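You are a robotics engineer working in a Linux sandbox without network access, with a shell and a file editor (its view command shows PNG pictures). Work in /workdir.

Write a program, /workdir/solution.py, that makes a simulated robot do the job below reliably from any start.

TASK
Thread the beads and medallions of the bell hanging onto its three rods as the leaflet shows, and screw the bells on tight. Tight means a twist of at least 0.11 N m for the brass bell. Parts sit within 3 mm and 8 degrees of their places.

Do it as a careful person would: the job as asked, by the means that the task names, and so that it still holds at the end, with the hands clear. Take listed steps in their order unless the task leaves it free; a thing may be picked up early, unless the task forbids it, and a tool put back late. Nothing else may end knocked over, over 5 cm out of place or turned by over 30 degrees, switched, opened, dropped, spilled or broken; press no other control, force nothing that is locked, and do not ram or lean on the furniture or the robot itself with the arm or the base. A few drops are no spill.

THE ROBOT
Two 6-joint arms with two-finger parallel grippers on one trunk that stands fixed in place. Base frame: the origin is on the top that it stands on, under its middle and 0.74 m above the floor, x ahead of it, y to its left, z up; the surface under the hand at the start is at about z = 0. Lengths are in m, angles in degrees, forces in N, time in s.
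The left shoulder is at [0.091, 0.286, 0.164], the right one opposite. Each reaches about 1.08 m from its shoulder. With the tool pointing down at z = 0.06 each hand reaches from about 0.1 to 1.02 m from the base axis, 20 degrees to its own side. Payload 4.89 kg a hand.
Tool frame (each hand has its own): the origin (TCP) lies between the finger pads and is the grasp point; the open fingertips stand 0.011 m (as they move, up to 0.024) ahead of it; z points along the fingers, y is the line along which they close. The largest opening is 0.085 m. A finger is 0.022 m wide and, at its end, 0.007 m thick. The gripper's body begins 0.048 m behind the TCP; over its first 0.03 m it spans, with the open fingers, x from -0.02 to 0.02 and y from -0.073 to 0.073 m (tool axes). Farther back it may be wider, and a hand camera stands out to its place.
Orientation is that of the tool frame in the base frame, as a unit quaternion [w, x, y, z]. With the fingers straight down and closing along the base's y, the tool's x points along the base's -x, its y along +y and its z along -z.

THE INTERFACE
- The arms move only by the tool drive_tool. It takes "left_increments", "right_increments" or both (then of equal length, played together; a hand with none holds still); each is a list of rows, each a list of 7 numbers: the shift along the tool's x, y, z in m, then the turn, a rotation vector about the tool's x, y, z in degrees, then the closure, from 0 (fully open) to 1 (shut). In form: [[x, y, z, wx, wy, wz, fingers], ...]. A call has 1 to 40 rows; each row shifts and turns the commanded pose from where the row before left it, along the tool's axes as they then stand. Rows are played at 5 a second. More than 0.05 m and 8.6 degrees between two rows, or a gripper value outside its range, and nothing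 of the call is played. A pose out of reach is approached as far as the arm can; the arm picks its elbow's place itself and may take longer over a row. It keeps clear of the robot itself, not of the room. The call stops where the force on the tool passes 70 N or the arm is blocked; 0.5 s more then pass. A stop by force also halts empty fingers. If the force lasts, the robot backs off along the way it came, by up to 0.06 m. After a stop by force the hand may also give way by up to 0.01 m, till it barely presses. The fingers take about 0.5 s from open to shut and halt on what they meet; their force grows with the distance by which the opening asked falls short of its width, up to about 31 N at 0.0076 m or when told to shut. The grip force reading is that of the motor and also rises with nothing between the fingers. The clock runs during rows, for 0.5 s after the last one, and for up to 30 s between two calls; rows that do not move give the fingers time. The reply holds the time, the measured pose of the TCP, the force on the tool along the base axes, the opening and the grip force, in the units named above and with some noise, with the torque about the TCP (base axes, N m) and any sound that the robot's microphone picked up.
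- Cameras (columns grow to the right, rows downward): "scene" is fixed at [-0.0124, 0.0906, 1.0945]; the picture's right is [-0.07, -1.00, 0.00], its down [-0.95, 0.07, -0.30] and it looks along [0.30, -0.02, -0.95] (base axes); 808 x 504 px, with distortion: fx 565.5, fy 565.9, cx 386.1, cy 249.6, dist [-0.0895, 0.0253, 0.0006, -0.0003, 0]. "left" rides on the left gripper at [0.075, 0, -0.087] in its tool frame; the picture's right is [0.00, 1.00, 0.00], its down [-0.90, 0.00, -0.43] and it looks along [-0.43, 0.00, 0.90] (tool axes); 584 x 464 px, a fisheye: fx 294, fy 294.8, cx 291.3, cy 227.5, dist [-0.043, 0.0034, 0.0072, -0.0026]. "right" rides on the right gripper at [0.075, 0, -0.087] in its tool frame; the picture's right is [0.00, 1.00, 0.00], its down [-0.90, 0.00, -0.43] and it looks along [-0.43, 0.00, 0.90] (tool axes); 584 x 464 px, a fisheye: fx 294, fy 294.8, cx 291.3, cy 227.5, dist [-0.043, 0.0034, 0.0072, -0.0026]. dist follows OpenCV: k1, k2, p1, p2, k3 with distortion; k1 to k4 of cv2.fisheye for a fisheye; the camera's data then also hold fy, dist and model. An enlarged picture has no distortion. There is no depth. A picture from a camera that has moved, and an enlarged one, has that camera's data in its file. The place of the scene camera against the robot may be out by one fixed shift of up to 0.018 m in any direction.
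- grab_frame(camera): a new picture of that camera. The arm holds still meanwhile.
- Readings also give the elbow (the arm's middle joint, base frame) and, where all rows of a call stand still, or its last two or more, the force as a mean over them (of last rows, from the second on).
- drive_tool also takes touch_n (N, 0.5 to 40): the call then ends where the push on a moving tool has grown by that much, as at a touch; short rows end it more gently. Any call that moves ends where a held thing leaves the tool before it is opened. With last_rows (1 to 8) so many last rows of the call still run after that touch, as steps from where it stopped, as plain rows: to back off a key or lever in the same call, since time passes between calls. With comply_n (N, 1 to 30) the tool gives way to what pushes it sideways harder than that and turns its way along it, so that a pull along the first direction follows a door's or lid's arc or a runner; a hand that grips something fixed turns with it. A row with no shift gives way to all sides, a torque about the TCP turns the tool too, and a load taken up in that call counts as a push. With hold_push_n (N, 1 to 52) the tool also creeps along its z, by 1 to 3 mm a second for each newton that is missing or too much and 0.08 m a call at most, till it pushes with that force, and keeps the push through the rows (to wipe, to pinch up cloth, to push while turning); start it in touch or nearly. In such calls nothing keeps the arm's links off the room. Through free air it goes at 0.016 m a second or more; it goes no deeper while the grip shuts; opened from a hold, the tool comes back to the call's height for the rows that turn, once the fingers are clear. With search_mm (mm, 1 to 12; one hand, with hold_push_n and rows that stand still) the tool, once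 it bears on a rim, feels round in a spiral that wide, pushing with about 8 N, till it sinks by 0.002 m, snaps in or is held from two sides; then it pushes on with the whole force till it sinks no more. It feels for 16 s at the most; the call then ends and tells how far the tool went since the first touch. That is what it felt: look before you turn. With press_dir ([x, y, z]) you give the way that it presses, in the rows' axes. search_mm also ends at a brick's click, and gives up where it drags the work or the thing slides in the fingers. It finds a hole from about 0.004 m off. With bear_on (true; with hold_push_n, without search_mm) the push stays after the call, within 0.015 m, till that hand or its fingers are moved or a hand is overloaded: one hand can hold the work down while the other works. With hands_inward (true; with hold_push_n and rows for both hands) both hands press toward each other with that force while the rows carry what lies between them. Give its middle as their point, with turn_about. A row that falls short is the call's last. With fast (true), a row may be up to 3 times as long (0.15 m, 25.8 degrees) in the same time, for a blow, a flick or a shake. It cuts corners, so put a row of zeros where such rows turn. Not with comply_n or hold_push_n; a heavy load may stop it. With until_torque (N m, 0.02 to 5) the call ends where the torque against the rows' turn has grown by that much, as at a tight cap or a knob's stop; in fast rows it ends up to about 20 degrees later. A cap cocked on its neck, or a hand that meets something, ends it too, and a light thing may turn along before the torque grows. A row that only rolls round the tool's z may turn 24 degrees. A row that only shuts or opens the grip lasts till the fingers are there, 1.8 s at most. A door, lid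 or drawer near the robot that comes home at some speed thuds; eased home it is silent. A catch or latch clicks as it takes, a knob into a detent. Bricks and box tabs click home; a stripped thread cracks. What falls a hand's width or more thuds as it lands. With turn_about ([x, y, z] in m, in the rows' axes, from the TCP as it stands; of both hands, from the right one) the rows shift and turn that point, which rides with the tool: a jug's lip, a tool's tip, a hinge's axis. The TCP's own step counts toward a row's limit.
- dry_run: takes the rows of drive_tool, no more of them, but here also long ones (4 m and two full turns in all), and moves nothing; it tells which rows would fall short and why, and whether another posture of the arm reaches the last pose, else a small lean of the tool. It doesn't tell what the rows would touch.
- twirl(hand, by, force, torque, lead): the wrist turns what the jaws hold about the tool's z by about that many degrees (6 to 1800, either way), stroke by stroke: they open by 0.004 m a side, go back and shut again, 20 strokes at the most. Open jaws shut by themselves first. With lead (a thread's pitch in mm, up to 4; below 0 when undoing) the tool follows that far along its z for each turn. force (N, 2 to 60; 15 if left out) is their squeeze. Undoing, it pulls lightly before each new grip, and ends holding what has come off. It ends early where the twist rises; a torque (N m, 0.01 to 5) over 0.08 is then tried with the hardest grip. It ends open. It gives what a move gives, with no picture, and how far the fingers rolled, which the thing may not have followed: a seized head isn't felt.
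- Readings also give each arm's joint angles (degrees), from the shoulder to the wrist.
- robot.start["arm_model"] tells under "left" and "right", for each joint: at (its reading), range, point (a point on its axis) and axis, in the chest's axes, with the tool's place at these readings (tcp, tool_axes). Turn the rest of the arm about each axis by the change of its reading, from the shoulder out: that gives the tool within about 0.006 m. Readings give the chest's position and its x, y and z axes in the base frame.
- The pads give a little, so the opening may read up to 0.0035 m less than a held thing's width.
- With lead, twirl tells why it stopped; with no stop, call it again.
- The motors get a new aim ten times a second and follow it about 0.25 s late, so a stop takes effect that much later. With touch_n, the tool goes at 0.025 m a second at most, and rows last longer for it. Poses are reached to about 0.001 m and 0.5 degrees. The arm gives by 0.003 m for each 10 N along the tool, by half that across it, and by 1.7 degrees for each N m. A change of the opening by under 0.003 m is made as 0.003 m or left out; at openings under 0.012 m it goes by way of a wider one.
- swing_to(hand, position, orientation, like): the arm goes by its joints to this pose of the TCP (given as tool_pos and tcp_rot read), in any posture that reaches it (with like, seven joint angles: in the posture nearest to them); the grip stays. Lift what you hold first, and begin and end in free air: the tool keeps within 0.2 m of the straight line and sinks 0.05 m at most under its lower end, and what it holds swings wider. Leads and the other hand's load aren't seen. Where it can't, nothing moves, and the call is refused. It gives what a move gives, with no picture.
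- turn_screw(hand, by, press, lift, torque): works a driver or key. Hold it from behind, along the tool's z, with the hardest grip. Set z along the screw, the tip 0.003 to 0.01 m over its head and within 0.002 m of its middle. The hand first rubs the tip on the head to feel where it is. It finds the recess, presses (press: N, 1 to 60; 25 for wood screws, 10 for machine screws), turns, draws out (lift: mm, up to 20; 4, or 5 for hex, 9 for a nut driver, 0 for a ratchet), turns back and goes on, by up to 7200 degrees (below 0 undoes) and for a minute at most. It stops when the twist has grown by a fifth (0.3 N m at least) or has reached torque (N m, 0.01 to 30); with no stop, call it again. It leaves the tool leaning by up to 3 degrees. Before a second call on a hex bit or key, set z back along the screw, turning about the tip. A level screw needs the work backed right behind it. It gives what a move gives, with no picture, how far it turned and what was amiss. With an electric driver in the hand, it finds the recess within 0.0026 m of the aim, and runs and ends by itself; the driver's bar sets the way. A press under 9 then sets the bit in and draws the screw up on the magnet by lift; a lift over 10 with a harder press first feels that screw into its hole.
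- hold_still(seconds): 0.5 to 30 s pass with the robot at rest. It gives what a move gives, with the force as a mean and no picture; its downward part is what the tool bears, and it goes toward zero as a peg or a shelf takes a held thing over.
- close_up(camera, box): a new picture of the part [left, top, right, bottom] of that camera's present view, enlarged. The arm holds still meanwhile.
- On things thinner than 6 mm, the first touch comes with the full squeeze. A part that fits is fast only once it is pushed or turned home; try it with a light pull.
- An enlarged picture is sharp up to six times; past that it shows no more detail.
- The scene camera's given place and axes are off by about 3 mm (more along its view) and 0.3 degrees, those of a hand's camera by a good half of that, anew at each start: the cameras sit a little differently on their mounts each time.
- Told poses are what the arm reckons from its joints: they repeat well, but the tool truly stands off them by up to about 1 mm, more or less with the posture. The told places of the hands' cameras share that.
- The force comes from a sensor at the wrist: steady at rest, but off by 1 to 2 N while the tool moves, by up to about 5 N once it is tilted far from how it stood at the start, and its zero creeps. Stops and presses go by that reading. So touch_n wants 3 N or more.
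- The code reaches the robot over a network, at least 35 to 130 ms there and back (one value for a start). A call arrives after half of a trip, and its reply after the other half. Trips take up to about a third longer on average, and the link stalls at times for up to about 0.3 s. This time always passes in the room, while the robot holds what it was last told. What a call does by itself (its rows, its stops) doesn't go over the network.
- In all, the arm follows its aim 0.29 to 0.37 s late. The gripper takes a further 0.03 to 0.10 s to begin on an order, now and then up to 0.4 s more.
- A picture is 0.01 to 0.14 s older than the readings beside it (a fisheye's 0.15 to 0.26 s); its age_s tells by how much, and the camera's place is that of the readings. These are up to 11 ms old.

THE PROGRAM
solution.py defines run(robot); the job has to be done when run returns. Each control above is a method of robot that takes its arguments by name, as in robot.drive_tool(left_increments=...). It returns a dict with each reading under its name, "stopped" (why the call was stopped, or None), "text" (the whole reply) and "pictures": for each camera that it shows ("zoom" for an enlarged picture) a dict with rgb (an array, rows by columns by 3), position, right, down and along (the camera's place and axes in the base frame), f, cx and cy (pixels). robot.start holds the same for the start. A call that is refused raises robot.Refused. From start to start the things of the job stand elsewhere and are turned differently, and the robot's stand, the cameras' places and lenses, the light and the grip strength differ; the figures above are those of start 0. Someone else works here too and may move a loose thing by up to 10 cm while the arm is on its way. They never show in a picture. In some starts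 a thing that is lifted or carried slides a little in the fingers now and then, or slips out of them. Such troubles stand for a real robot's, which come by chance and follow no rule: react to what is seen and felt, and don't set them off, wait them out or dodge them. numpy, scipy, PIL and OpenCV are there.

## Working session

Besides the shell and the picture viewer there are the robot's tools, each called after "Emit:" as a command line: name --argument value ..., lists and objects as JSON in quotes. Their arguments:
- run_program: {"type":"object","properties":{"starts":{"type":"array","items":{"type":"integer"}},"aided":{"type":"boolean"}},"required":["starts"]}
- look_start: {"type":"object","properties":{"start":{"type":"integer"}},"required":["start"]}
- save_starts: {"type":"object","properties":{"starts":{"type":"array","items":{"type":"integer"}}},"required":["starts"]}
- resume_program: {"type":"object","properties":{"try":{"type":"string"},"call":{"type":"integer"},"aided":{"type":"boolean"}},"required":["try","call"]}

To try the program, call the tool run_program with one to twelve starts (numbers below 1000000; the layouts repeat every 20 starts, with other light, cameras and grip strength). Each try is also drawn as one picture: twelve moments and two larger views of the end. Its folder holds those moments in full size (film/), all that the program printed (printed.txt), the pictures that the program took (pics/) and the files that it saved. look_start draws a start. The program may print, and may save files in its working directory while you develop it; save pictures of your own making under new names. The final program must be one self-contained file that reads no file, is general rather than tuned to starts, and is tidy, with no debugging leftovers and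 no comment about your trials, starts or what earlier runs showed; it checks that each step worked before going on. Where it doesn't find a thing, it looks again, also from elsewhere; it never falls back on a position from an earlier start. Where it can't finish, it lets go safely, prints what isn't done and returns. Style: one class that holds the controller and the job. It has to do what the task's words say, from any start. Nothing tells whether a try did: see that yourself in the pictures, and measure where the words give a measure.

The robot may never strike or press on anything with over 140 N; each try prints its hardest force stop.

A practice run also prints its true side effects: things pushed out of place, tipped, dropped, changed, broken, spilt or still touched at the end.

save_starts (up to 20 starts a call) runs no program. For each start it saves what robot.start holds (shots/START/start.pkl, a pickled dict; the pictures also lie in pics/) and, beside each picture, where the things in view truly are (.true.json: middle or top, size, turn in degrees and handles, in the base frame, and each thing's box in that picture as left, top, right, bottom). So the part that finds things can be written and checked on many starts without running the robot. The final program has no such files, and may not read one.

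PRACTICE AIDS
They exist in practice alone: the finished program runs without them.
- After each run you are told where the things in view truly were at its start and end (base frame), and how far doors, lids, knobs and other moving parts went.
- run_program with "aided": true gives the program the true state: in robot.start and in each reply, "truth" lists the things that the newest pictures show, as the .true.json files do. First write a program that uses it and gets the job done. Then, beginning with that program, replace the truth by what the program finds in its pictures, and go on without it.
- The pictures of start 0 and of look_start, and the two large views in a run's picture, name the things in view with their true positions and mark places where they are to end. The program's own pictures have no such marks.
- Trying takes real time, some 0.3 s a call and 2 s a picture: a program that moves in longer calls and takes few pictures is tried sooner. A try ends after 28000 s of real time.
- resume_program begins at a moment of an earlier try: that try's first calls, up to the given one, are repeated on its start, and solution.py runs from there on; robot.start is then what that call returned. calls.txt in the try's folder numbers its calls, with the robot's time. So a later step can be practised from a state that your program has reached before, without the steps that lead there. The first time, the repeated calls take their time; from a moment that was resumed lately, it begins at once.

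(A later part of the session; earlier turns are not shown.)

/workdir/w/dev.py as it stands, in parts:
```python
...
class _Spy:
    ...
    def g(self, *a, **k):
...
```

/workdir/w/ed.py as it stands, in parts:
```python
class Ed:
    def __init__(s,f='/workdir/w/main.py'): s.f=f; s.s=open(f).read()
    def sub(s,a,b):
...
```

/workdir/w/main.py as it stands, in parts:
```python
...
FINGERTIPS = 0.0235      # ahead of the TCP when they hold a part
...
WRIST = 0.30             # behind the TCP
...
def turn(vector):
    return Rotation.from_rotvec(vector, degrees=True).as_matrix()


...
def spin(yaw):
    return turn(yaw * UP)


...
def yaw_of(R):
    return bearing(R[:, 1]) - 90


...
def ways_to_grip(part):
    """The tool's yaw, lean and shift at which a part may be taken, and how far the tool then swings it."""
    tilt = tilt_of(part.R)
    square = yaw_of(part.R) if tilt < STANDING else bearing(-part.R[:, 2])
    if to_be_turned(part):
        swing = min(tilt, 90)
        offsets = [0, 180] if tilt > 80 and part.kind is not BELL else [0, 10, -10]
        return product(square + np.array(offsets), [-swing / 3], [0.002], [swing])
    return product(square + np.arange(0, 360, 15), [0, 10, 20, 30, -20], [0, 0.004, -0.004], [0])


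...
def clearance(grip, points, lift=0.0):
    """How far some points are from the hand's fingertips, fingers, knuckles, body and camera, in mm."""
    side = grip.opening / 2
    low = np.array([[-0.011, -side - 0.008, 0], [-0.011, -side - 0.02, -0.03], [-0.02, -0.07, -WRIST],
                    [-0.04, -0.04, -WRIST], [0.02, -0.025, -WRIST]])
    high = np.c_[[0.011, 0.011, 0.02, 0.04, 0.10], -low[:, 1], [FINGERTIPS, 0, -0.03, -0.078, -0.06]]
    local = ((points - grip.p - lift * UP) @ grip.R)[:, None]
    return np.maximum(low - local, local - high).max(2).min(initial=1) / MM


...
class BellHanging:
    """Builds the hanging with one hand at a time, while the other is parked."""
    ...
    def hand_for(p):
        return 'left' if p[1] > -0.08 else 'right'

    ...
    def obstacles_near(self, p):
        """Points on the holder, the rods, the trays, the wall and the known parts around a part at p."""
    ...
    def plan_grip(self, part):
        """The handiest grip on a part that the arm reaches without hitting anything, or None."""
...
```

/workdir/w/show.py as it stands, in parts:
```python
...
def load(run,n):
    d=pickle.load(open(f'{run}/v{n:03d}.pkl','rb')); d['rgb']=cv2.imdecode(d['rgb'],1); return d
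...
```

View /workdir/runs/019_start38/film.png

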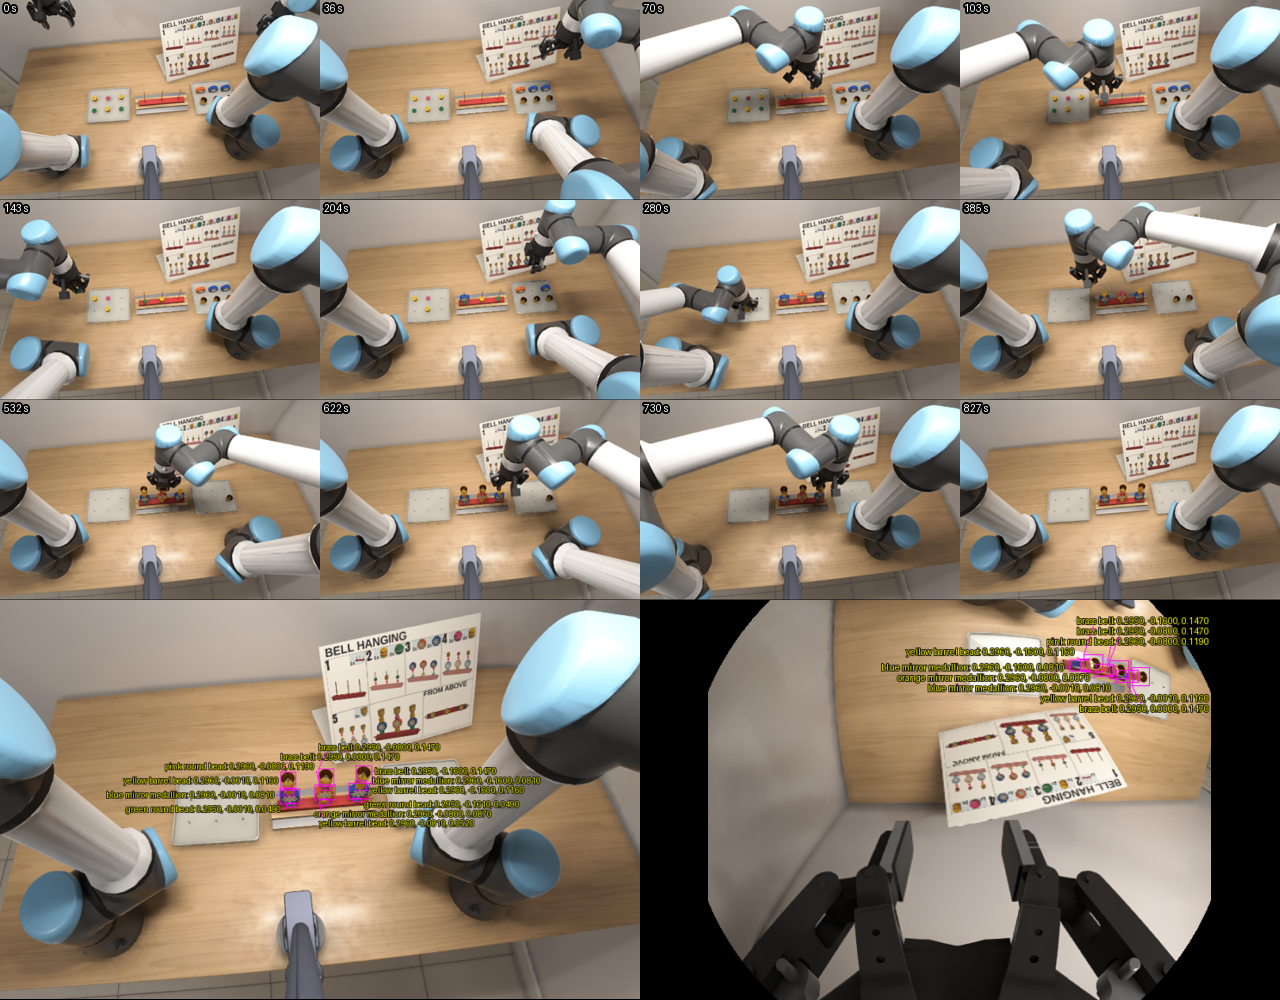

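Emit:
run_program --starts '[44,45,46,47,48,49,50,51,1016,2003,3002,4006]'

```text
start 44: the program ran to its end; ended at 769 s after 542 calls; force stops 0; side effects: none; picture: runs/020_start44/film.png
truly, at the start (base frame, m): green round bead middle [0.281, 0.224, 0.015], turned -92.0 degrees; blue mirror medallion middle [0.35, -0.401, 0.027], turned -97.0 degrees; yellow barrel bead middle [0.343, 0.222, 0.018], turned -92.0 degrees; yellow barrel bead middle [0.279, 0.158, 0.018], turned -92.0 degrees; orange mirror medallion middle [0.358, -0.335, 0.027], turned -97.0 degrees; pink round bead middle [0.341, 0.156, 0.015], turned -92.0 degrees; green round bead middle [0.277, 0.092, 0.015], turned -92.0 degrees; blue mirror medallion middle [0.342, -0.466, 0.027], turned -97.0 degrees; yellow barrel bead middle [0.339, 0.09, 0.018], turned -92.0 degrees; brass bell middle [0.297, -0.328, 0.024], turned -97.0 degrees; brass bell middle [0.289, -0.393, 0.024], turned -97.0 degrees; brass bell middle [0.281, -0.459, 0.024], turned -97.0 degrees; bell hanging leaflet middle [0.569, -0.444, 0.133], turned -94.0 degrees; hanger bar middle [0.295, -0.13, 0.076], turned -90.0 degrees; bead bar holder middle [0.295, -0.13, 0.014], turned -90.0 degrees; bead tray middle [0.31, 0.157, 0.007], turned -92.0 degrees
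truly, at the end (base frame, m): green round bead middle [0.295, -0.211, 0.049], turned -94.0 degrees; blue mirror medallion middle [0.296, -0.05, 0.081], turned -90.0 degrees; yellow barrel bead middle [0.294, -0.209, 0.116], turned -96.0 degrees; yellow barrel bead middle [0.296, -0.05, 0.116], turned -93.0 degrees; orange mirror medallion middle [0.295, -0.13, 0.087], turned -90.0 degrees; pink round bead middle [0.295, -0.13, 0.119], turned -93.0 degrees; green round bead middle [0.296, -0.05, 0.049], turned -95.0 degrees; blue mirror medallion middle [0.295, -0.209, 0.081], turned -90.0 degrees; yellow barrel bead middle [0.295, -0.13, 0.052], turned -95.0 degrees; brass bell middle [0.295, -0.05, 0.147], turned -125.0 degrees; brass bell middle [0.295, -0.13, 0.147], turned -125.0 degrees; brass bell middle [0.295, -0.21, 0.147], turned -124.0 degrees

start 45: the program ran to its end; ended at 784 s after 542 calls; force stops 0; side effects: none; picture: runs/020_start45/film.png
truly, at the start (base frame, m): green round bead middle [0.291, 0.267, 0.015], turned -95.0 degrees; blue mirror medallion middle [0.341, -0.35, 0.027], turned -90.0 degrees; yellow barrel bead middle [0.353, 0.261, 0.018], turned -95.0 degrees; yellow barrel bead middle [0.285, 0.201, 0.018], turned -95.0 degrees; orange mirror medallion middle [0.341, -0.284, 0.027], turned -90.0 degrees; pink round bead middle [0.347, 0.196, 0.015], turned -95.0 degrees; green round bead middle [0.279, 0.135, 0.015], turned -95.0 degrees; blue mirror medallion middle [0.341, -0.416, 0.027], turned -90.0 degrees; yellow barrel bead middle [0.341, 0.13, 0.018], turned -95.0 degrees; brass bell middle [0.279, -0.284, 0.024], turned -90.0 degrees; brass bell middle [0.279, -0.35, 0.024], turned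 -90.0 degrees; brass bell middle [0.279, -0.416, 0.024], turned -90.0 degrees; bell hanging leaflet middle [0.598, -0.356, 0.133], turned -94.0 degrees; bead tray middle [0.316, 0.198, 0.007], turned -95.0 degrees; hanger bar middle [0.295, -0.08, 0.076], turned -90.0 degrees; bead bar holder middle [0.295, -0.08, 0.014], turned -90.0 degrees
truly, at the end (base frame, m): green round bead middle [0.296, -0.159, 0.049], turned -101.0 degrees; blue mirror medallion middle [0.296, 0.0, 0.081], turned -90.0 degrees; yellow barrel bead middle [0.295, -0.159, 0.116], turned -141.0 degrees; yellow barrel bead middle [0.296, 0.0, 0.116], turned -109.0 degrees; orange mirror medallion middle [0.296, -0.079, 0.087], turned -90.0 degrees; pink round bead middle [0.296, -0.079, 0.119], turned -95.0 degrees; green round bead middle [0.296, 0.001, 0.049], turned -110.0 degrees; blue mirror medallion middle [0.295, -0.159, 0.081], turned -90.0 degrees; yellow barrel bead middle [0.295, -0.08, 0.052], turned -102.0 degrees; brass bell middle [0.295, 0.0, 0.147], turned -116.0 degrees; brass bell middle [0.295, -0.08, 0.147], turned -121.0 degrees; brass bell middle [0.295, -0.16, 0.147], turned -123.0 degrees

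start 46: the program ran to its end; ended at 825 s after 567 calls; force stops 0; side effects: none; picture: runs/020_start46/film.png
truly, at the start (base frame, m): green round bead middle [0.219, 0.312, 0.015], turned -87.0 degrees; blue mirror medallion middle [0.289, -0.291, 0.027], turned -93.0 degrees; yellow barrel bead middle [0.281, 0.315, 0.018], turned -87.0 degrees; yellow barrel bead middle [0.222, 0.246, 0.018], turned -87.0 degrees; orange mirror medallion middle [0.293, -0.226, 0.027], turned -93.0 degrees; pink round bead middle [0.284, 0.249, 0.015], turned -87.0 degrees; green round bead middle [0.225, 0.18, 0.015], turned -87.0 degrees; blue mirror medallion middle [0.286, -0.357, 0.027], turned -93.0 degrees; yellow barrel bead middle [0.287, 0.183, 0.018], turned -87.0 degrees; brass bell middle [0.231, -0.222, 0.024], turned -93.0 degrees; brass bell middle [0.228, -0.288, 0.024], turned -93.0 degrees; brass bell middle [0.224, -0.354, 0.024], turned -93.0 degrees; hanger bar middle [0.245, -0.03, 0.076], turned -90.0 degrees; bead bar holder middle [0.245, -0.03, 0.014], turned -90.0 degrees; bead tray middle [0.253, 0.248, 0.007], turned -87.0 degrees
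truly, at the end (base frame, m): green round bead middle [0.245, -0.11, 0.049], turned -62.0 degrees; blue mirror medallion middle [0.246, 0.05, 0.081], turned -91.0 degrees; yellow barrel bead middle [0.244, -0.11, 0.116], turned -95.0 degrees; yellow barrel bead middle [0.246, 0.05, 0.116], turned -88.0 degrees; orange mirror medallion middle [0.246, -0.03, 0.087], turned -91.0 degrees; pink round bead middle [0.246, -0.03, 0.119], turned -88.0 degrees; green round bead middle [0.246, 0.05, 0.049], turned -84.0 degrees; blue mirror medallion middle [0.245, -0.11, 0.081], turned -92.0 degrees; yellow barrel bead middle [0.246, -0.03, 0.052], turned -85.0 degrees; brass bell middle [0.245, 0.05, 0.147], turned -123.0 degrees; brass bell middle [0.245, -0.03, 0.147], turned -137.0 degrees; brass bell middle [0.245, -0.11, 0.147], turned -134.0 degrees

start 47: the program ran to its end; ended at 871 s after 601 calls; force stops 0; side effects: none; picture: runs/020_start47/film.png
truly, at the start (base frame, m): green round bead middle [0.272, 0.207, 0.015], turned -85.0 degrees; blue mirror medallion middle [0.341, -0.411, 0.027], turned -102.0 degrees; yellow barrel bead middle [0.334, 0.213, 0.018], turned -85.0 degrees; yellow barrel bead middle [0.278, 0.142, 0.018], turned -85.0 degrees; orange mirror medallion middle [0.354, -0.347, 0.027], turned -102.0 degrees; pink round bead middle [0.34, 0.147, 0.015], turned -85.0 degrees; green round bead middle [0.284, 0.076, 0.015], turned -85.0 degrees; blue mirror medallion middle [0.327, -0.476, 0.027], turned -102.0 degrees; yellow barrel bead middle [0.346, 0.082, 0.018], turned -85.0 degrees; brass bell middle [0.293, -0.334, 0.024], turned -102.0 degrees; brass bell middle [0.28, -0.399, 0.024], turned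 -102.0 degrees; brass bell middle [0.267, -0.464, 0.024], turned -102.0 degrees; bell hanging leaflet middle [0.542, -0.429, 0.133], turned -90.0 degrees; hanger bar middle [0.295, -0.13, 0.076], turned -90.0 degrees; bead bar holder middle [0.295, -0.13, 0.014], turned -90.0 degrees; bell tray middle [0.31, -0.405, 0.007], turned -102.0 degrees
truly, at the end (base frame, m): green round bead middle [0.296, -0.21, 0.049], turned -73.0 degrees; blue mirror medallion middle [0.296, -0.049, 0.081], turned -91.0 degrees; yellow barrel bead middle [0.296, -0.209, 0.116], turned -84.0 degrees; yellow barrel bead middle [0.296, -0.049, 0.116], turned -85.0 degrees; orange mirror medallion middle [0.295, -0.129, 0.087], turned -90.0 degrees; pink round bead middle [0.295, -0.129, 0.119], turned -85.0 degrees; green round bead middle [0.296, -0.05, 0.049], turned -79.0 degrees; blue mirror medallion middle [0.296, -0.21, 0.081], turned -90.0 degrees; yellow barrel bead middle [0.295, -0.13, 0.052], turned -81.0 degrees; brass bell middle [0.295, -0.05, 0.147], turned -138.0 degrees; brass bell middle [0.295, -0.13, 0.147], turned -134.0 degrees; brass bell middle [0.295, -0.21, 0.147], turned -127.0 degrees

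start 48: the program ran to its end; ended at 731 s after 542 calls; force stops 0; side effects: none; picture: runs/020_start48/film.png
truly, at the start (base frame, m): green round bead middle [0.276, 0.239, 0.015], turned -83.0 degrees; blue mirror medallion middle [0.35, -0.336, 0.027], turned -90.0 degrees; yellow barrel bead middle [0.338, 0.247, 0.018], turned -83.0 degrees; yellow barrel bead middle [0.284, 0.174, 0.018], turned -83.0 degrees; orange mirror medallion middle [0.35, -0.27, 0.027], turned -90.0 degrees; pink round bead middle [0.345, 0.181, 0.015], turned -83.0 degrees; green round bead middle [0.292, 0.108, 0.015], turned -83.0 degrees; blue mirror medallion middle [0.35, -0.402, 0.027], turned -90.0 degrees; yellow barrel bead middle [0.353, 0.116, 0.018], turned -83.0 degrees; brass bell middle [0.288, -0.27, 0.024], turned -90.0 degrees; brass bell middle [0.288, -0.336, 0.024], turned -90.0 degrees; brass bell middle [0.288, -0.402, 0.024], turned -90.0 degrees; bell hanging leaflet middle [0.582, -0.303, 0.133], turned -91.0 degrees; hanger bar middle [0.295, -0.08, 0.076], turned -90.0 degrees; bead bar holder middle [0.295, -0.08, 0.014], turned -90.0 degrees; bell tray middle [0.319, -0.336, 0.007], turned -90.0 degrees
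truly, at the end (base frame, m): green round bead middle [0.295, -0.16, 0.049], turned -29.0 degrees; blue mirror medallion middle [0.296, 0.001, 0.081], turned -90.0 degrees; yellow barrel bead middle [0.294, -0.159, 0.116], turned -83.0 degrees; yellow barrel bead middle [0.296, 0.0, 0.116], turned -83.0 degrees; orange mirror medallion middle [0.294, -0.08, 0.087], turned -90.0 degrees; pink round bead middle [0.294, -0.08, 0.119], turned -83.0 degrees; green round bead middle [0.295, 0.0, 0.049], turned -74.0 degrees; blue mirror medallion middle [0.294, -0.159, 0.081], turned -90.0 degrees; yellow barrel bead middle [0.294, -0.08, 0.052], turned -75.0 degrees; brass bell middle [0.295, 0.0, 0.147], turned -124.0 degrees; brass bell middle [0.295, -0.08, 0.147], turned -126.0 degrees; brass bell middle [0.295, -0.16, 0.147], turned -128.0 degrees

start 49: the program ran to its end; ended at 763 s after 531 calls; force stops 0; side effects: none; picture: runs/020_start49/film.png
truly, at the start (base frame, m): green round bead middle [0.276, 0.245, 0.015], turned -91.0 degrees; blue mirror medallion middle [0.348, -0.341, 0.027], turned -88.0 degrees; yellow barrel bead middle [0.338, 0.244, 0.018], turned -91.0 degrees; yellow barrel bead middle [0.275, 0.179, 0.018], turned -91.0 degrees; orange mirror medallion middle [0.346, -0.275, 0.027], turned -88.0 degrees; pink round bead middle [0.337, 0.178, 0.015], turned -91.0 degrees; green round bead middle [0.274, 0.113, 0.015], turned -91.0 degrees; blue mirror medallion middle [0.351, -0.406, 0.027], turned -88.0 degrees; yellow barrel bead middle [0.336, 0.112, 0.018], turned -91.0 degrees; brass bell middle [0.284, -0.277, 0.024], turned -88.0 degrees; brass bell middle [0.286, -0.343, 0.024], turned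 -88.0 degrees; brass bell middle [0.289, -0.409, 0.024], turned -88.0 degrees; bell hanging leaflet middle [0.595, -0.36, 0.133], turned -97.0 degrees; hanger bar middle [0.295, -0.08, 0.076], turned -90.0 degrees; bead bar holder middle [0.295, -0.08, 0.014], turned -90.0 degrees; bell tray middle [0.317, -0.342, 0.007], turned -88.0 degrees
truly, at the end (base frame, m): green round bead middle [0.295, -0.161, 0.049], turned -94.0 degrees; blue mirror medallion middle [0.296, 0.0, 0.081], turned -91.0 degrees; yellow barrel bead middle [0.295, -0.16, 0.116], turned -102.0 degrees; yellow barrel bead middle [0.296, 0.0, 0.116], turned -92.0 degrees; orange mirror medallion middle [0.295, -0.08, 0.087], turned -90.0 degrees; pink round bead middle [0.295, -0.08, 0.119], turned -91.0 degrees; green round bead middle [0.296, -0.001, 0.049], turned -92.0 degrees; blue mirror medallion middle [0.295, -0.16, 0.081], turned -91.0 degrees; yellow barrel bead middle [0.295, -0.08, 0.052], turned -92.0 degrees; brass bell middle [0.295, 0.0, 0.147], turned -117.0 degrees; brass bell middle [0.295, -0.08, 0.147], turned -119.0 degrees; brass bell middle [0.295, -0.16, 0.147], turned -115.0 degrees

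start 50: the program ran to its end; ended at 766 s after 549 calls; force stops 0; side effects: none; picture: runs/020_start50/film.png
truly, at the start (base frame, m): green round bead middle [0.266, 0.315, 0.015], turned -86.0 degrees; blue mirror medallion middle [0.336, -0.311, 0.027], turned -98.0 degrees; yellow barrel bead middle [0.328, 0.319, 0.018], turned -86.0 degrees; yellow barrel bead middle [0.271, 0.249, 0.018], turned -86.0 degrees; orange mirror medallion middle [0.344, -0.245, 0.027], turned -98.0 degrees; pink round bead middle [0.333, 0.253, 0.015], turned -86.0 degrees; green round bead middle [0.275, 0.183, 0.015], turned -86.0 degrees; blue mirror medallion middle [0.327, -0.376, 0.027], turned -98.0 degrees; yellow barrel bead middle [0.337, 0.187, 0.018], turned -86.0 degrees; brass bell middle [0.283, -0.237, 0.024], turned -98.0 degrees; brass bell middle [0.274, -0.303, 0.024], turned -98.0 degrees; brass bell middle [0.265, -0.368, 0.024], turned -98.0 degrees; bell hanging leaflet middle [0.566, -0.271, 0.133], turned -84.0 degrees; hanger bar middle [0.295, -0.03, 0.076], turned -90.0 degrees; bead bar holder middle [0.295, -0.03, 0.014], turned -90.0 degrees; bead tray middle [0.302, 0.251, 0.007], turned -86.0 degrees
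truly, at the end (base frame, m): green round bead middle [0.295, -0.11, 0.049], turned -82.0 degrees; blue mirror medallion middle [0.295, 0.05, 0.081], turned -90.0 degrees; yellow barrel bead middle [0.295, -0.11, 0.116], turned -87.0 degrees; yellow barrel bead middle [0.295, 0.05, 0.116], turned -87.0 degrees; orange mirror medallion middle [0.295, -0.03, 0.087], turned -90.0 degrees; pink round bead middle [0.296, -0.03, 0.119], turned -88.0 degrees; green round bead middle [0.296, 0.049, 0.049], turned -82.0 degrees; blue mirror medallion middle [0.295, -0.11, 0.081], turned -90.0 degrees; yellow barrel bead middle [0.295, -0.03, 0.052], turned -83.0 degrees; brass bell middle [0.295, 0.05, 0.147], turned -125.0 degrees; brass bell middle [0.295, -0.03, 0.147], turned -144.0 degrees; brass bell middle [0.295, -0.11, 0.147], turned -139.0 degrees

start 51: the program ran to its end; ended at 799 s after 552 calls; force stops 0; side effects: none; picture: runs/020_start51/film.png
truly, at the start (base frame, m): green round bead middle [0.273, 0.266, 0.015], turned -89.0 degrees; blue mirror medallion middle [0.35, -0.344, 0.027], turned -84.0 degrees; yellow barrel bead middle [0.335, 0.268, 0.018], turned -89.0 degrees; yellow barrel bead middle [0.274, 0.2, 0.018], turned -89.0 degrees; orange mirror medallion middle [0.343, -0.278, 0.027], turned -84.0 degrees; pink round bead middle [0.336, 0.202, 0.015], turned -89.0 degrees; green round bead middle [0.276, 0.134, 0.015], turned -89.0 degrees; blue mirror medallion middle [0.357, -0.41, 0.027], turned -84.0 degrees; yellow barrel bead middle [0.338, 0.136, 0.018], turned -89.0 degrees; brass bell middle [0.282, -0.285, 0.024], turned -84.0 degrees; brass bell middle [0.289, -0.351, 0.024], turned -84.0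 degrees; brass bell middle [0.296, -0.416, 0.024], turned -84.0 degrees; bell hanging leaflet middle [0.578, -0.396, 0.133], turned -102.0 degrees; hanger bar middle [0.295, -0.08, 0.076], turned -90.0 degrees; bead bar holder middle [0.295, -0.08, 0.014], turned -90.0 degrees; bell tray middle [0.32, -0.347, 0.007], turned -84.0 degrees
truly, at the end (base frame, m): green round bead middle [0.296, -0.159, 0.049], turned -73.0 degrees; blue mirror medallion middle [0.296, 0.0, 0.081], turned -92.0 degrees; yellow barrel bead middle [0.295, -0.16, 0.116], turned -84.0 degrees; yellow barrel bead middle [0.295, 0.0, 0.116], turned -90.0 degrees; orange mirror medallion middle [0.296, -0.079, 0.087], turned -90.0 degrees; pink round bead middle [0.296, -0.079, 0.119], turned -89.0 degrees; green round bead middle [0.296, 0.0, 0.049], turned -86.0 degrees; blue mirror medallion middle [0.295, -0.159, 0.081], turned -90.0 degrees; yellow barrel bead middle [0.296, -0.08, 0.052], turned -88.0 degrees; brass bell middle [0.295, 0.0, 0.147], turned -108.0 degrees; brass bell middle [0.295, -0.08, 0.147], turned -116.0 degrees; brass bell middle [0.295, -0.16, 0.147], turned -105.0 degrees

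start 1016: the simulator could not run this start; take another

start 2003: the program ran to its end; ended at 815 s after 582 calls; force stops 0; side effects: none; picture: runs/020_start2003/film.png
truly, at the start (base frame, m): green round bead middle [0.234, 0.199, 0.015], turned -86.0 degrees; blue mirror medallion middle [0.291, -0.4, 0.027], turned -90.0 degrees; yellow barrel bead middle [0.295, 0.203, 0.018], turned -86.0 degrees; yellow barrel bead middle [0.238, 0.133, 0.018], turned -86.0 degrees; orange mirror medallion middle [0.291, -0.334, 0.027], turned -90.0 degrees; pink round bead middle [0.3, 0.137, 0.015], turned -86.0 degrees; green round bead middle [0.242, 0.067, 0.015], turned -86.0 degrees; blue mirror medallion middle [0.291, -0.466, 0.027], turned -90.0 degrees; yellow barrel bead middle [0.304, 0.071, 0.018], turned -86.0 degrees; brass bell middle [0.229, -0.334, 0.024], turned -90.0 degrees; brass bell middle [0.229, -0.4, 0.024], turned -90.0 degrees; brass bell middle [0.229, -0.466, 0.024], turned -90.0 degrees; bell hanging leaflet middle [0.515, -0.445, 0.133], turned -93.0 degrees; bell tray middle [0.26, -0.4, 0.007], turned -90.0 degrees; hanger bar middle [0.245, -0.13, 0.076], turned -90.0 degrees; bead tray middle [0.269, 0.135, 0.007], turned -86.0 degrees
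truly, at the end (base frame, m): green round bead middle [0.245, -0.21, 0.049], turned -108.0 degrees; blue mirror medallion middle [0.246, -0.05, 0.081], turned -91.0 degrees; yellow barrel bead middle [0.245, -0.21, 0.116], turned -102.0 degrees; yellow barrel bead middle [0.246, -0.05, 0.116], turned -84.0 degrees; orange mirror medallion middle [0.245, -0.13, 0.087], turned -90.0 degrees; pink round bead middle [0.246, -0.129, 0.119], turned -87.0 degrees; green round bead middle [0.246, -0.05, 0.049], turned -82.0 degrees; blue mirror medallion middle [0.245, -0.21, 0.081], turned -91.0 degrees; yellow barrel bead middle [0.245, -0.13, 0.052], turned -83.0 degrees; brass bell middle [0.245, -0.05, 0.147], turned -138.0 degrees; brass bell middle [0.245, -0.13, 0.147], turned -120.0 degrees; brass bell middle [0.245, -0.21, 0.147], turned -168.0 degrees

start 3002: the program ran to its end; ended at 799 s after 565 calls; force stops 0; side effects: none; picture: runs/020_start3002/film.png
truly, at the start (base frame, m): green round bead middle [0.235, 0.249, 0.015], turned -87.0 degrees; blue mirror medallion middle [0.294, -0.356, 0.027], turned -93.0 degrees; yellow barrel bead middle [0.296, 0.252, 0.018], turned -87.0 degrees; yellow barrel bead middle [0.238, 0.183, 0.018], turned -87.0 degrees; orange mirror medallion middle [0.297, -0.29, 0.027], turned -93.0 degrees; pink round bead middle [0.3, 0.186, 0.015], turned -87.0 degrees; green round bead middle [0.241, 0.117, 0.015], turned -87.0 degrees; blue mirror medallion middle [0.291, -0.422, 0.027], turned -93.0 degrees; yellow barrel bead middle [0.303, 0.12, 0.018], turned -87.0 degrees; brass bell middle [0.235, -0.287, 0.024], turned -93.0 degrees; brass bell middle [0.232, -0.353, 0.024],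 turned -93.0 degrees; brass bell middle [0.229, -0.419, 0.024], turned -93.0 degrees; bell hanging leaflet middle [0.535, -0.346, 0.133], turned -83.0 degrees; bead tray middle [0.269, 0.184, 0.007], turned -87.0 degrees; hanger bar middle [0.245, -0.08, 0.076], turned -90.0 degrees; bead bar holder middle [0.245, -0.08, 0.014], turned -90.0 degrees
truly, at the end (base frame, m): green round bead middle [0.244, -0.16, 0.049], turned -82.0 degrees; blue mirror medallion middle [0.245, 0.0, 0.081], turned -91.0 degrees; yellow barrel bead middle [0.244, -0.16, 0.116], turned -91.0 degrees; yellow barrel bead middle [0.245, 0.0, 0.116], turned -87.0 degrees; orange mirror medallion middle [0.245, -0.08, 0.087], turned -90.0 degrees; pink round bead middle [0.245, -0.081, 0.119], turned -88.0 degrees; green round bead middle [0.245, 0.0, 0.049], turned -84.0 degrees; blue mirror medallion middle [0.245, -0.16, 0.081], turned -91.0 degrees; yellow barrel bead middle [0.245, -0.081, 0.052], turned -84.0 degrees; brass bell middle [0.245, 0.0, 0.147], turned -118.0 degrees; brass bell middle [0.245, -0.08, 0.147], turned -123.0 degrees; brass bell middle [0.245, -0.16, 0.147], turned -120.0 degrees

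start 4006: the program ran to its end; ended at 816 s after 550 calls; force stops 0; side effects: none; picture: runs/020_start4006/film.png
truly, at the start (base frame, m): green round bead middle [0.219, 0.312, 0.015], turned -87.0 degrees; blue mirror medallion middle [0.289, -0.291, 0.027], turned -93.0 degrees; yellow barrel bead middle [0.281, 0.315, 0.018], turned -87.0 degrees; yellow barrel bead middle [0.222, 0.246, 0.018], turned -87.0 degrees; orange mirror medallion middle [0.293, -0.226, 0.027], turned -93.0 degrees; pink round bead middle [0.284, 0.249, 0.015], turned -87.0 degrees; green round bead middle [0.225, 0.18, 0.015], turned -87.0 degrees; blue mirror medallion middle [0.286, -0.357, 0.027], turned -93.0 degrees; yellow barrel bead middle [0.287, 0.183, 0.018], turned -87.0 degrees; brass bell middle [0.231, -0.222, 0.024], turned -93.0 degrees; brass bell middle [0.228, -0.288, 0.024], turned -93.0 degrees; brass bell middle [0.224, -0.354, 0.024], turned -93.0 degrees; hanger bar middle [0.245, -0.03, 0.076], turned -90.0 degrees; bead tray middle [0.253, 0.248, 0.007], turned -87.0 degrees; bead bar holder middle [0.245, -0.03, 0.014], turned -90.0 degrees; bell hanging leaflet middle [0.532, -0.325, 0.133], turned -90.0 degrees
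truly, at the end (base frame, m): green round bead middle [0.245, -0.111, 0.049], turned -61.0 degrees; blue mirror medallion middle [0.246, 0.05, 0.081], turned -91.0 degrees; yellow barrel bead middle [0.245, -0.11, 0.116], turned -109.0 degrees; yellow barrel bead middle [0.246, 0.05, 0.116], turned -88.0 degrees; orange mirror medallion middle [0.245, -0.03, 0.087], turned -91.0 degrees; pink round bead middle [0.245, -0.031, 0.119], turned -87.0 degrees; green round bead middle [0.244, 0.05, 0.049], turned -85.0 degrees; blue mirror medallion middle [0.245, -0.11, 0.081], turned -90.0 degrees; yellow barrel bead middle [0.245, -0.03, 0.052], turned -83.0 degrees; brass bell middle [0.245, 0.05, 0.147], turned -112.0 degrees; brass bell middle [0.245, -0.03, 0.147], turned -134.0 degrees; brass bell middle [0.245, -0.11, 0.147], turned -133.0 degrees
```

```bash
cd /workdir; ls runs/020_start1016 2>&1 | head; for s in 44 45 46 47 48 49 50 51 2003 3002 4006; do echo "== $s"; grep -E "False|HEARD|-> None  pic|set_down" runs/020_start$s/events.txt | cut -c1-170; done
```

```text
ls: cannot access 'runs/020_start1016': No such file or directory
== 44
  80.4 is_solid  -> False  pic31
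  82.7 is_solid  -> False  pic32
== 45
  76.0 is_solid  -> False  pic28
  78.3 is_solid  -> False  pic29
== 46
== 47
 278.2 HEARD ['stopped in row 5 (right hand): the held thing left the tool; the commanded pose is now the measured one']
 278.2 pick  -> False 
 285.3 plan_grip  -> <grip [ 0.3613 -0.4721  0.0314] yaw-200 lean0 w0.0439 upFalse> 
 298.5 plan_grip  -> <grip [ 0.3621 -0.4724  0.0307] yaw-20 lean0 w0.0438 upFalse> 
 327.7 set_down  -> None [0.4697 0.1729 0.0262] [<blue medallion [0.4689 0.1698 0.0085] tilt90@31 yaw-226.9 s0.00 c0.00>]
 337.8 plan_grip  -> <grip [0.4644 0.1672 0.0284] yaw31 lean-30 w0.0438 upFalse> 
 343.9 plan_grip  -> <grip [0.4765 0.1557 0.028 ] yaw-240 lean-30 w0.0438 upFalse> 
 354.6 plan_grip  -> <grip [0.4719 0.1648 0.0278] yaw-240 lean-30 w0.0438 upFalse> 
 375.8 set_down  -> None [0.4749 0.1893 0.0262] [<blue medallion [0.4699 0.1705 0.022 ] tilt180@-89 yaw-15.1 s0.00 c0.00>]
 380.2 plan_grip  -> <grip [0.47   0.1603 0.0307] yaw-269 lean-30 w0.0464 upFalse> 
== 48
  64.7 is_solid  -> False  pic27
== 49
== 50
  81.8 is_solid  -> False  pic32
== 51
  81.9 is_solid  -> False  pic32
  84.5 is_solid  -> False  pic33
 489.9 tighten  -> False 
== 2003
 677.2 HEARD ['stopped in row 4 (right hand): the held thing left the tool; the commanded pose is now the measured one']
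 677.2 pick  -> False 
== 3002
== 4006
```

Emit:
save_starts --starts '[1016]'

```text
start 1016: the simulator could not run this start; take another
```

```bash
cd /workdir; awk '$1>=270 && $1<=430' runs/020_start47/events.txt | cut -c1-190; echo; awk '$1>=660 && $1<=720' runs/020_start2003/events.txt | cut -c1-190; for s in 46 3002 2003; do grep -c "close_up" runs/020_start$s/log.txt; grep -E "survey" runs/020_start$s/events.txt | cut -c1-110; done
```

```text
 270.6 look_closely  -> <blue medallion [ 0.3277 -0.4767  0.0275] tilt0@153 yaw78.6 s0.76 c0.98>  pic71
 270.6 plan_grip  -> <grip [ 0.3277 -0.4767  0.0495] yaw79 lean0 w0.0159 upTrue> 
 278.2 HEARD ['stopped in row 5 (right hand): the held thing left the tool; the commanded pose is now the measured one']
 278.2 pick  -> False 
 285.3 survey [[ 0.33   -0.4763  0.3   ],[blue medallion]] -> None [<blue medallion [ 0.358  -0.4709  0.0139] tilt90@-65 yaw-258.3 s0.79 c0.48>] pic73
 285.3 find [blue medallion,[ 0.3277 -0.4763  0.2302]] -> <blue medallion [ 0.358  -0.4709  0.0139] tilt90@-65 yaw-258.3 s0.79 c0.48> 
 285.3 plan_grip  -> <grip [ 0.3613 -0.4721  0.0314] yaw-200 lean0 w0.0439 upFalse> 
 298.5 look_closely  -> <blue medallion [ 0.3588 -0.4712  0.0131] tilt90@-65 yaw86.0 s0.75 c0.48>  pic74
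 298.5 plan_grip  -> <grip [ 0.3621 -0.4724  0.0307] yaw-20 lean0 w0.0438 upFalse> 
 315.4 pick  -> True 
 327.7 set_down  -> None [0.4697 0.1729 0.0262] [<blue medallion [0.4689 0.1698 0.0085] tilt90@31 yaw-226.9 s0.00 c0.00>]
 332.1 find [blue medallion,[0.4701 0.173  0.2303]] -> <blue medallion [0.4689 0.1698 0.0085] tilt90@31 yaw-226.9 s0.00 c0.00> 
 337.8 plan_grip  -> <grip [0.4644 0.1672 0.0284] yaw31 lean-30 w0.0438 upFalse> 
 343.9 plan_grip  -> <grip [0.4765 0.1557 0.028 ] yaw-240 lean-30 w0.0438 upFalse> 
 354.6 look_closely  -> <blue medallion [0.4692 0.1693 0.0079] tilt90@120 yaw-72.4 s0.81 c0.56>  pic76
 354.6 plan_grip  -> <grip [0.4719 0.1648 0.0278] yaw-240 lean-30 w0.0438 upFalse> 
 364.1 pick  -> True 
 375.8 set_down  -> None [0.4749 0.1893 0.0262] [<blue medallion [0.4699 0.1705 0.022 ] tilt180@-89 yaw-15.1 s0.00 c0.00>]
 380.2 find [blue medallion,[0.4749 0.1888 0.23  ]] -> <blue medallion [0.4699 0.1705 0.022 ] tilt180@-89 yaw-15.1 s0.00 c0.00> 
 380.2 plan_grip  -> <grip [0.47   0.1603 0.0307] yaw-269 lean-30 w0.0464 upFalse> 
 388.4 look_closely  -> <blue medallion [0.4704 0.1701 0.0218] tilt0@-110 yaw-14.9 s0.81 c0.62>  pic77
 388.4 plan_grip  -> <grip [0.4704 0.1701 0.0438] yaw-15 lean0 w0.0159 upTrue> 
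 405.0 pick  -> True 
 411.9 measure_held  -> True [ 1.5961  0.3723 22.5726] bore [-0.0028  0.0035 -1.    ] pic78
 411.9 hover  -> True 
 418.6 lower_onto  -> True tip [ 0.2962 -0.2094  0.135 ] F [-0.4, 0.2, 2.8] foot 0.0581
 419.8 thread  -> True 
 425.4 on_rod  -> <blue medallion [ 0.2966 -0.2096  0.0817] tilt0@0 yaw-269.7 s0.72 c0.65>  pic80
 425.4 add [blue medallion,2] -> None 
 425.4 find [yellow bead,[ 0.2954 -0.0506  0.135 ]] -> <yellow bead [0.2795 0.1415 0.018 ] tilt0@0 yaw0.0 s0.84 c0.88> 
 425.4 plan_grip  -> <grip [0.2795 0.1415 0.033 ] yaw0 lean0 w0.0220 upTrue> 

 660.4 on_rod  -> <blue medallion [ 0.2443 -0.2094  0.0808] tilt0@0 yaw89.3 s0.60 c0.44>  pic102
 660.4 medallion_skew  -> -0.906 
 660.4 find [bell,[ 0.2446 -0.2099  0.135 ]] -> <bell [ 0.2297 -0.4661  0.023 ] tilt0@0 yaw0.0 s0.80 c0.89> 
 660.4 plan_grip  -> <grip [ 0.2347 -0.4632  0.043 ] yaw30 lean20 w0.0313 upTrue> 
 665.7 look_closely  -> <bell [ 0.2283 -0.4663  0.0245] tilt0@167 yaw-0.0 s0.73 c0.83>  pic103
 665.7 plan_grip  -> <grip [ 0.2339 -0.4648  0.0444] yaw15 lean20 w0.0313 upTrue> 
 677.2 HEARD ['stopped in row 4 (right hand): the held thing left the tool; the commanded pose is now the measured one']
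 677.2 pick  -> False 
 683.6 survey [[ 0.33   -0.4647  0.3   ],[bell]] -> None [<bell [ 0.2286 -0.471   0.023 ] tilt0@0 yaw0.0 s0.72 c0.91>] pic105
 683.6 find [bell,[ 0.2334 -0.4647  0.2301]] -> <bell [ 0.2286 -0.471   0.023 ] tilt0@0 yaw0.0 s0.72 c0.91> 
 683.6 plan_grip  -> <grip [ 0.2346 -0.465   0.0417] yaw45 lean30 w0.0313 upTrue> 
 689.6 look_closely  -> <bell [ 0.2281 -0.4684  0.0253] tilt9@-99 yaw0.1 s0.79 c0.92>  pic106
 689.6 plan_grip  -> <grip [ 0.2338 -0.4628  0.0439] yaw45 lean30 w0.0312 upTrue> 
 698.5 pick  -> True 
 703.0 measure_held  -> True [-1.8914  0.2433 20.9346] bore [ 0.6198 -0.0078 -0.7847] pic107
 703.0 hover  -> True 
 707.1 lower_onto  -> True tip [ 0.2442 -0.21    0.135 ] F [-0.3, -0.4, 0.2] foot 0.1324
 711.3 thread  -> True 
 717.4 on_rod  -> <bell [ 0.244  -0.2105  0.149 ] tilt0@0 yaw0.0 s0.79 c0.86>  pic109
 717.4 add [bell,2] -> None 
98
  49.6 survey [[ 0.33   -0.2997  0.3   ],[green bead,pink bead,yellow bead,blue medallion,orange medallion,bel
 117.8 survey [[0.33   0.2401 0.3   ],[green bead,pink bead,yellow bead,blue medallion,orange medallion,bell]]
97
  33.7 survey [[ 0.33   -0.3503  0.3   ],[green bead,pink bead,yellow bead,blue medallion,orange medallion,bel
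  96.7 survey [[0.33   0.1901 0.3   ],[green bead,pink bead,yellow bead,blue medallion,orange medallion,bell]]
108
  31.8 survey [[ 0.33   -0.3997  0.3   ],[green bead,pink bead,yellow bead,blue medallion,orange medallion,bel
 121.3 survey [[0.33   0.1398 0.3   ],[green bead,pink bead,yellow bead,blue medallion,orange medallion,bell]]
 683.6 survey [[ 0.33   -0.4647  0.3   ],[bell]] -> None [<bell [ 0.2286 -0.471   0.023 ] tilt0@0 yaw0.0 s0.72
```

```bash
cd /workdir; cp w/main.py w/main_v2.py; python3 - <<'E'
s=open('w/main.py').read()
old="""                    [-0.04, -0.04, -WRIST], [0.02, -0.025, -WRIST]])
    high = np.c_[[0.011, 0.011, 0.02, 0.04, 0.10], -low[:, 1], [FINGERTIPS, 0, -0.03, -0.078, -0.06]]
"""
new="""                    [-0.057, -0.05, -WRIST], [0.02, -0.025, -WRIST]])
    high = np.c_[[0.011, 0.011, 0.02, 0.057, 0.10], -low[:, 1], [FINGERTIPS, 0, -0.03, -0.08, -0.06]]
"""
assert old in s; s=s.replace(old,new)
old="[0, 10, 20, 30, -20]"; assert old in s; s=s.replace(old,"[0, 10, 20, 30, -20, -30]")
open('w/main.py','w').write(s)
E
cat > w/t8.py <<'E'
# offline check of grip planning
import sys,pickle,time,importlib; sys.path.insert(0,'w')
import numpy as np
from types import SimpleNamespace
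start=pickle.load(open('shots/0/start.pkl','rb'))
class R_: 
    start=start
import main as N, main_v2 as O
def show(M,tips,stacks,kind,p,R):
    job=M.BellHanging(R_()); job.reaches=lambda p,R: True
    job.tips=tips; job.stacks=[[getattr(M,k) for k in s] for s in stacks]
    part=SimpleNamespace(kind=getattr(M,kind),p=np.array(p),R=R)
    job.hand=job.hand_for(part.p); g=job.plan_grip(part)
    return None if g is None else f"yaw {M.yaw_of(g.R):4.0f} lean {np.degrees(np.arcsin(g.R[2,0])):3.0f} w {g.width*1e3:.0f} clr {N.clearance(g,job.obstacles_near(part.p)):5.1f}"
st=[['GREEN','BLUE','YELLOW','BELL'],['YELLOW','ORANGE','PINK'],['GREEN','BLUE','YELLOW']]
lie=N.spin(30)@N.turn(90*N.X)
for bx in (0.245,0.295):
    tips=np.array([[bx,-0.08+d,N.TIP_HEIGHT] for d in (0.08,0,-0.08)])
    for dx in (-0.08,-0.062,-0.04,0.04,0.062,0.08):
      for y in (-0.14,-0.02):
        out=[]
        for kind,R,h in (('GREEN',lie,.011),('BLUE',N.spin(10)@N.turn(90*N.X),.008)):
            for M in (O,N): out.append(show(M,tips,st,kind,[bx+dx,y,h+(0.017 if abs(dx)<.05 else 0)],R))
        print(bx,dx,y,*out,sep=' | ')
for p in ([.666,.1,.011],[.64,.1,.011],[.7,-.05,.011],[.294,-.2265,.0175]):
    print(p,*[show(M,tips,st,k,p,N.spin(a)@N.turn(90*N.X)) for k,a in (('GREEN',30),('YELLOW',0),('YELLOW',90)) for M in (O,N)],sep=' | ')
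E
python3 w/t8.py; python3 w/t13.py | cut -c1-200 | head -8
```

```text
0.245 | -0.08 | -0.14 | yaw   30 lean   0 w 20 clr  -2.2 | yaw   -0 lean   0 w 22 clr  12.0 | yaw   10 lean   0 w 44 clr   7.3 | yaw   10 lean   0 w 44 clr   7.3
0.245 | -0.08 | -0.02 | yaw   30 lean   0 w 20 clr   6.6 | yaw   30 lean   0 w 20 clr   6.6 | yaw   10 lean   0 w 44 clr  10.3 | yaw   10 lean   0 w 44 clr  10.3
0.245 | -0.062 | -0.14 | yaw   -0 lean   0 w 22 clr  -2.0 | yaw   -0 lean -20 w 22 clr   5.5 | yaw   10 lean   0 w 44 clr  -6.4 | yaw   -5 lean   0 w 47 clr  -1.8
0.245 | -0.062 | -0.02 | yaw   -0 lean   0 w 22 clr  -6.5 | yaw   -0 lean -20 w 22 clr   5.5 | yaw   -5 lean   0 w 47 clr  -9.9 | yaw   -5 lean -20 w 47 clr   1.9
0.245 | -0.04 | -0.14 | yaw -180 lean  30 w 22 clr   3.8 | yaw -180 lean  30 w 22 clr   3.8 | yaw -170 lean  30 w 44 clr   1.2 | yaw -170 lean  30 w 44 clr   1.2
0.245 | -0.04 | -0.02 | yaw   -0 lean -20 w 22 clr   2.4 | yaw   -0 lean -20 w 22 clr   2.4 | yaw   -5 lean -20 w 47 clr   1.7 | yaw   -5 lean -20 w 47 clr   1.7
0.245 | 0.04 | -0.14 | yaw   -0 lean  30 w 22 clr   3.8 | yaw   -0 lean  30 w 22 clr   3.8 | yaw   10 lean  30 w 44 clr   0.7 | yaw   10 lean  30 w 44 clr   0.7
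0.245 | 0.04 | -0.02 | yaw -180 lean -20 w 22 clr   2.4 | yaw -180 lean -20 w 22 clr   2.4 | yaw -185 lean -20 w 47 clr   0.7 | yaw -185 lean -20 w 47 clr   0.7
0.245 | 0.062 | -0.14 | yaw -180 lean   0 w 22 clr  -2.0 | yaw   -0 lean  30 w 22 clr   4.3 | yaw -185 lean   0 w 47 clr  -2.6 | yaw -170 lean   0 w 44 clr  -1.2
0.245 | 0.062 | -0.02 | yaw -180 lean   0 w 22 clr  -6.7 | yaw -180 lean -20 w 22 clr   5.5 | yaw -185 lean   0 w 47 clr  -3.8 | yaw -185 lean -20 w 47 clr   3.9
0.245 | 0.08 | -0.14 | yaw -150 lean   0 w 20 clr   7.5 | yaw -150 lean   0 w 20 clr   7.5 | yaw -170 lean   0 w 44 clr  10.3 | yaw -170 lean   0 w 44 clr  10.3
0.245 | 0.08 | -0.02 | yaw -150 lean   0 w 20 clr  -4.3 | yaw -135 lean   0 w 22 clr   5.2 | yaw -170 lean   0 w 44 clr   2.9 | yaw -215 lean   0 w 44 clr   4.5
0.295 | -0.08 | -0.14 | yaw   30 lean   0 w 20 clr  -2.2 | yaw   -0 lean   0 w 22 clr  12.0 | yaw   10 lean   0 w 44 clr   7.3 | yaw   10 lean   0 w 44 clr   7.3
0.295 | -0.08 | -0.02 | yaw   30 lean   0 w 20 clr   6.6 | yaw   30 lean   0 w 20 clr   6.6 | yaw   10 lean   0 w 44 clr  10.3 | yaw   10 lean   0 w 44 clr  10.3
0.295 | -0.062 | -0.14 | yaw   -0 lean   0 w 22 clr  -2.0 | yaw   -0 lean -20 w 22 clr   5.5 | yaw   10 lean   0 w 44 clr  -6.4 | yaw   -5 lean   0 w 47 clr  -1.8
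0.295 | -0.062 | -0.02 | yaw   -0 lean   0 w 22 clr  -6.5 | yaw   -0 lean -20 w 22 clr   5.5 | yaw   -5 lean   0 w 47 clr  -9.9 | yaw   -5 lean -20 w 47 clr   1.9
0.295 | -0.04 | -0.14 | yaw -180 lean  30 w 22 clr   3.8 | yaw -180 lean  30 w 22 clr   3.8 | yaw -170 lean  30 w 44 clr   1.2 | yaw -170 lean  30 w 44 clr   1.2
0.295 | -0.04 | -0.02 | yaw   -0 lean -20 w 22 clr   2.4 | yaw   -0 lean -20 w 22 clr   2.4 | yaw   -5 lean -20 w 47 clr   1.7 | yaw   -5 lean -20 w 47 clr   1.7
0.295 | 0.04 | -0.14 | yaw   -0 lean  30 w 22 clr   3.8 | yaw   -0 lean  30 w 22 clr   3.8 | yaw   10 lean  30 w 44 clr   0.7 | yaw  -20 lean  20 w 47 clr  -2.3
0.295 | 0.04 | -0.02 | yaw -180 lean -20 w 22 clr   2.4 | yaw -180 lean -20 w 22 clr   2.4 | yaw -185 lean -20 w 47 clr   0.7 | yaw -185 lean -20 w 47 clr   0.7
0.295 | 0.062 | -0.14 | yaw -180 lean   0 w 22 clr  -2.0 | yaw  -15 lean  10 w 22 clr  -2.6 | yaw -185 lean   0 w 47 clr  -6.6 | yaw -170 lean   0 w 44 clr  -3.5
0.295 | 0.062 | -0.02 | yaw -180 lean   0 w 22 clr  -6.7 | yaw -180 lean -20 w 22 clr   5.5 | yaw -185 lean   0 w 47 clr  -3.8 | yaw -185 lean -20 w 47 clr   3.9
0.295 | 0.08 | -0.14 | yaw  -30 lean  10 w 22 clr   6.0 | yaw -225 lean   0 w 22 clr   5.0 | yaw -170 lean  10 w 44 clr  -6.4 | yaw  -20 lean  10 w 47 clr   4.8
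0.295 | 0.08 | -0.02 | yaw -150 lean   0 w 20 clr  -4.3 | yaw -135 lean   0 w 22 clr   5.2 | yaw -170 lean   0 w 44 clr   2.9 | yaw -185 lean   0 w 47 clr  10.1
[0.666, 0.1, 0.011] | yaw   -0 lean -20 w 22 clr   1.5 | yaw   -0 lean -30 w 22 clr   5.0 | yaw   -0 lean -20 w 26 clr   1.5 | yaw   -0 lean -30 w 26 clr   5.1 | yaw   -0 lean -20 w 22 clr   2.1 | yaw   -0 lean -30 w 22 clr   3.8
[0.64, 0.1, 0.011] | yaw   -0 lean -20 w 22 clr  12.9 | yaw   -0 lean -20 w 22 clr  12.9 | yaw   -0 lean -20 w 26 clr  12.9 | yaw   -0 lean -20 w 26 clr  12.9 | yaw   -0 lean -20 w 22 clr  14.8 | yaw   -0 lean -20 w 22 clr  14.8
[0.7, -0.05, 0.011] | yaw   -0 lean -20 w 22 clr   1.5 | yaw   -0 lean -30 w 22 clr   5.0 | yaw   -0 lean -20 w 26 clr   1.5 | yaw   -0 lean -30 w 26 clr   5.1 | yaw   -0 lean -20 w 22 clr   2.1 | yaw   -0 lean -30 w 22 clr   3.8
[0.294, -0.2265, 0.0175] | yaw   90 lean   0 w 22 clr  -1.4 | yaw   90 lean   0 w 22 clr   2.6 | yaw   90 lean   0 w 22 clr  -3.4 | yaw   90 lean -20 w 22 clr   5.4 | yaw   90 lean   0 w 26 clr  -1.4 | yaw   90 lean   0 w 26 clr   2.6
0 | [6, 6] | gr 0/0 c7 | bl 85/0 c10 | ye 0/0 c6 | ye 0/0 c16 | or 85/0 c10 | pi 0/0 c16 | gr 0/0 c7 | bl 85/0 c10 | ye 0/0 c7 | be -5/0 c6 | be -5/10 c5 | be -5/10 c5
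1 no bar
2 | [6, 6] | gr 3/0 c6 | bl 87/0 c10 | ye 3/0 c6 | ye 3/0 c16 | or 87/0 c10 | pi 3/0 c16 | gr 3/0 c6 | bl 87/20 c10 | ye 3/0 c6 | be -3/10 c5 | be -3/20 c6 | be 42/20 c9
3 | [6, 6] | gr 4/0 c6 | bl -270/10 c10 | ye 4/0 c6 | ye 4/0 c16 | or -270/0 c10 | pi 4/0 c16 | gr 4/0 c6 | bl -90/10 c10 | ye 4/0 c6 | be 15/10 c5 | be 0/20 c6 | be 45/20 c10
4 no bar
5 | [6, 6] | gr -5/0 c6 | bl -270/0 c10 | ye -5/0 c7 | ye -5/0 c16 | or -270/0 c10 | pi -5/0 c15 | gr -5/0 c6 | bl -270/0 c10 | ye -5/0 c7 | be 0/0 c6 | be 0/10 c6 | be 0/10 c5
6 | [6, 6] | gr -12/10 c5 | bl 87/0 c9 | ye 3/0 c6 | ye 3/10 c16 | or 87/0 c10 | pi 3/0 c16 | gr 3/0 c6 | bl 87/10 c10 | ye 3/0 c6 | be -3/0 c6 | be -3/10 c6 | be 42/20 c9
7 | [6, 6] | gr 5/0 c7 | bl 78/0 c10 | ye 5/0 c7 | ye 5/0 c16 | or 78/0 c11 | pi 5/0 c15 | gr 5/0 c7 | bl 78/0 c9 | ye 5/0 c7 | be 3/0 c5 | be -12/10 c6 | be -12/10 c5
```

```bash
cd /workdir; cat w/main.py w/dev.py w/x_slip.py > solution.py; python3 -c "import ast;ast.parse(open('solution.py').read())"
```

```text
(no output)
```

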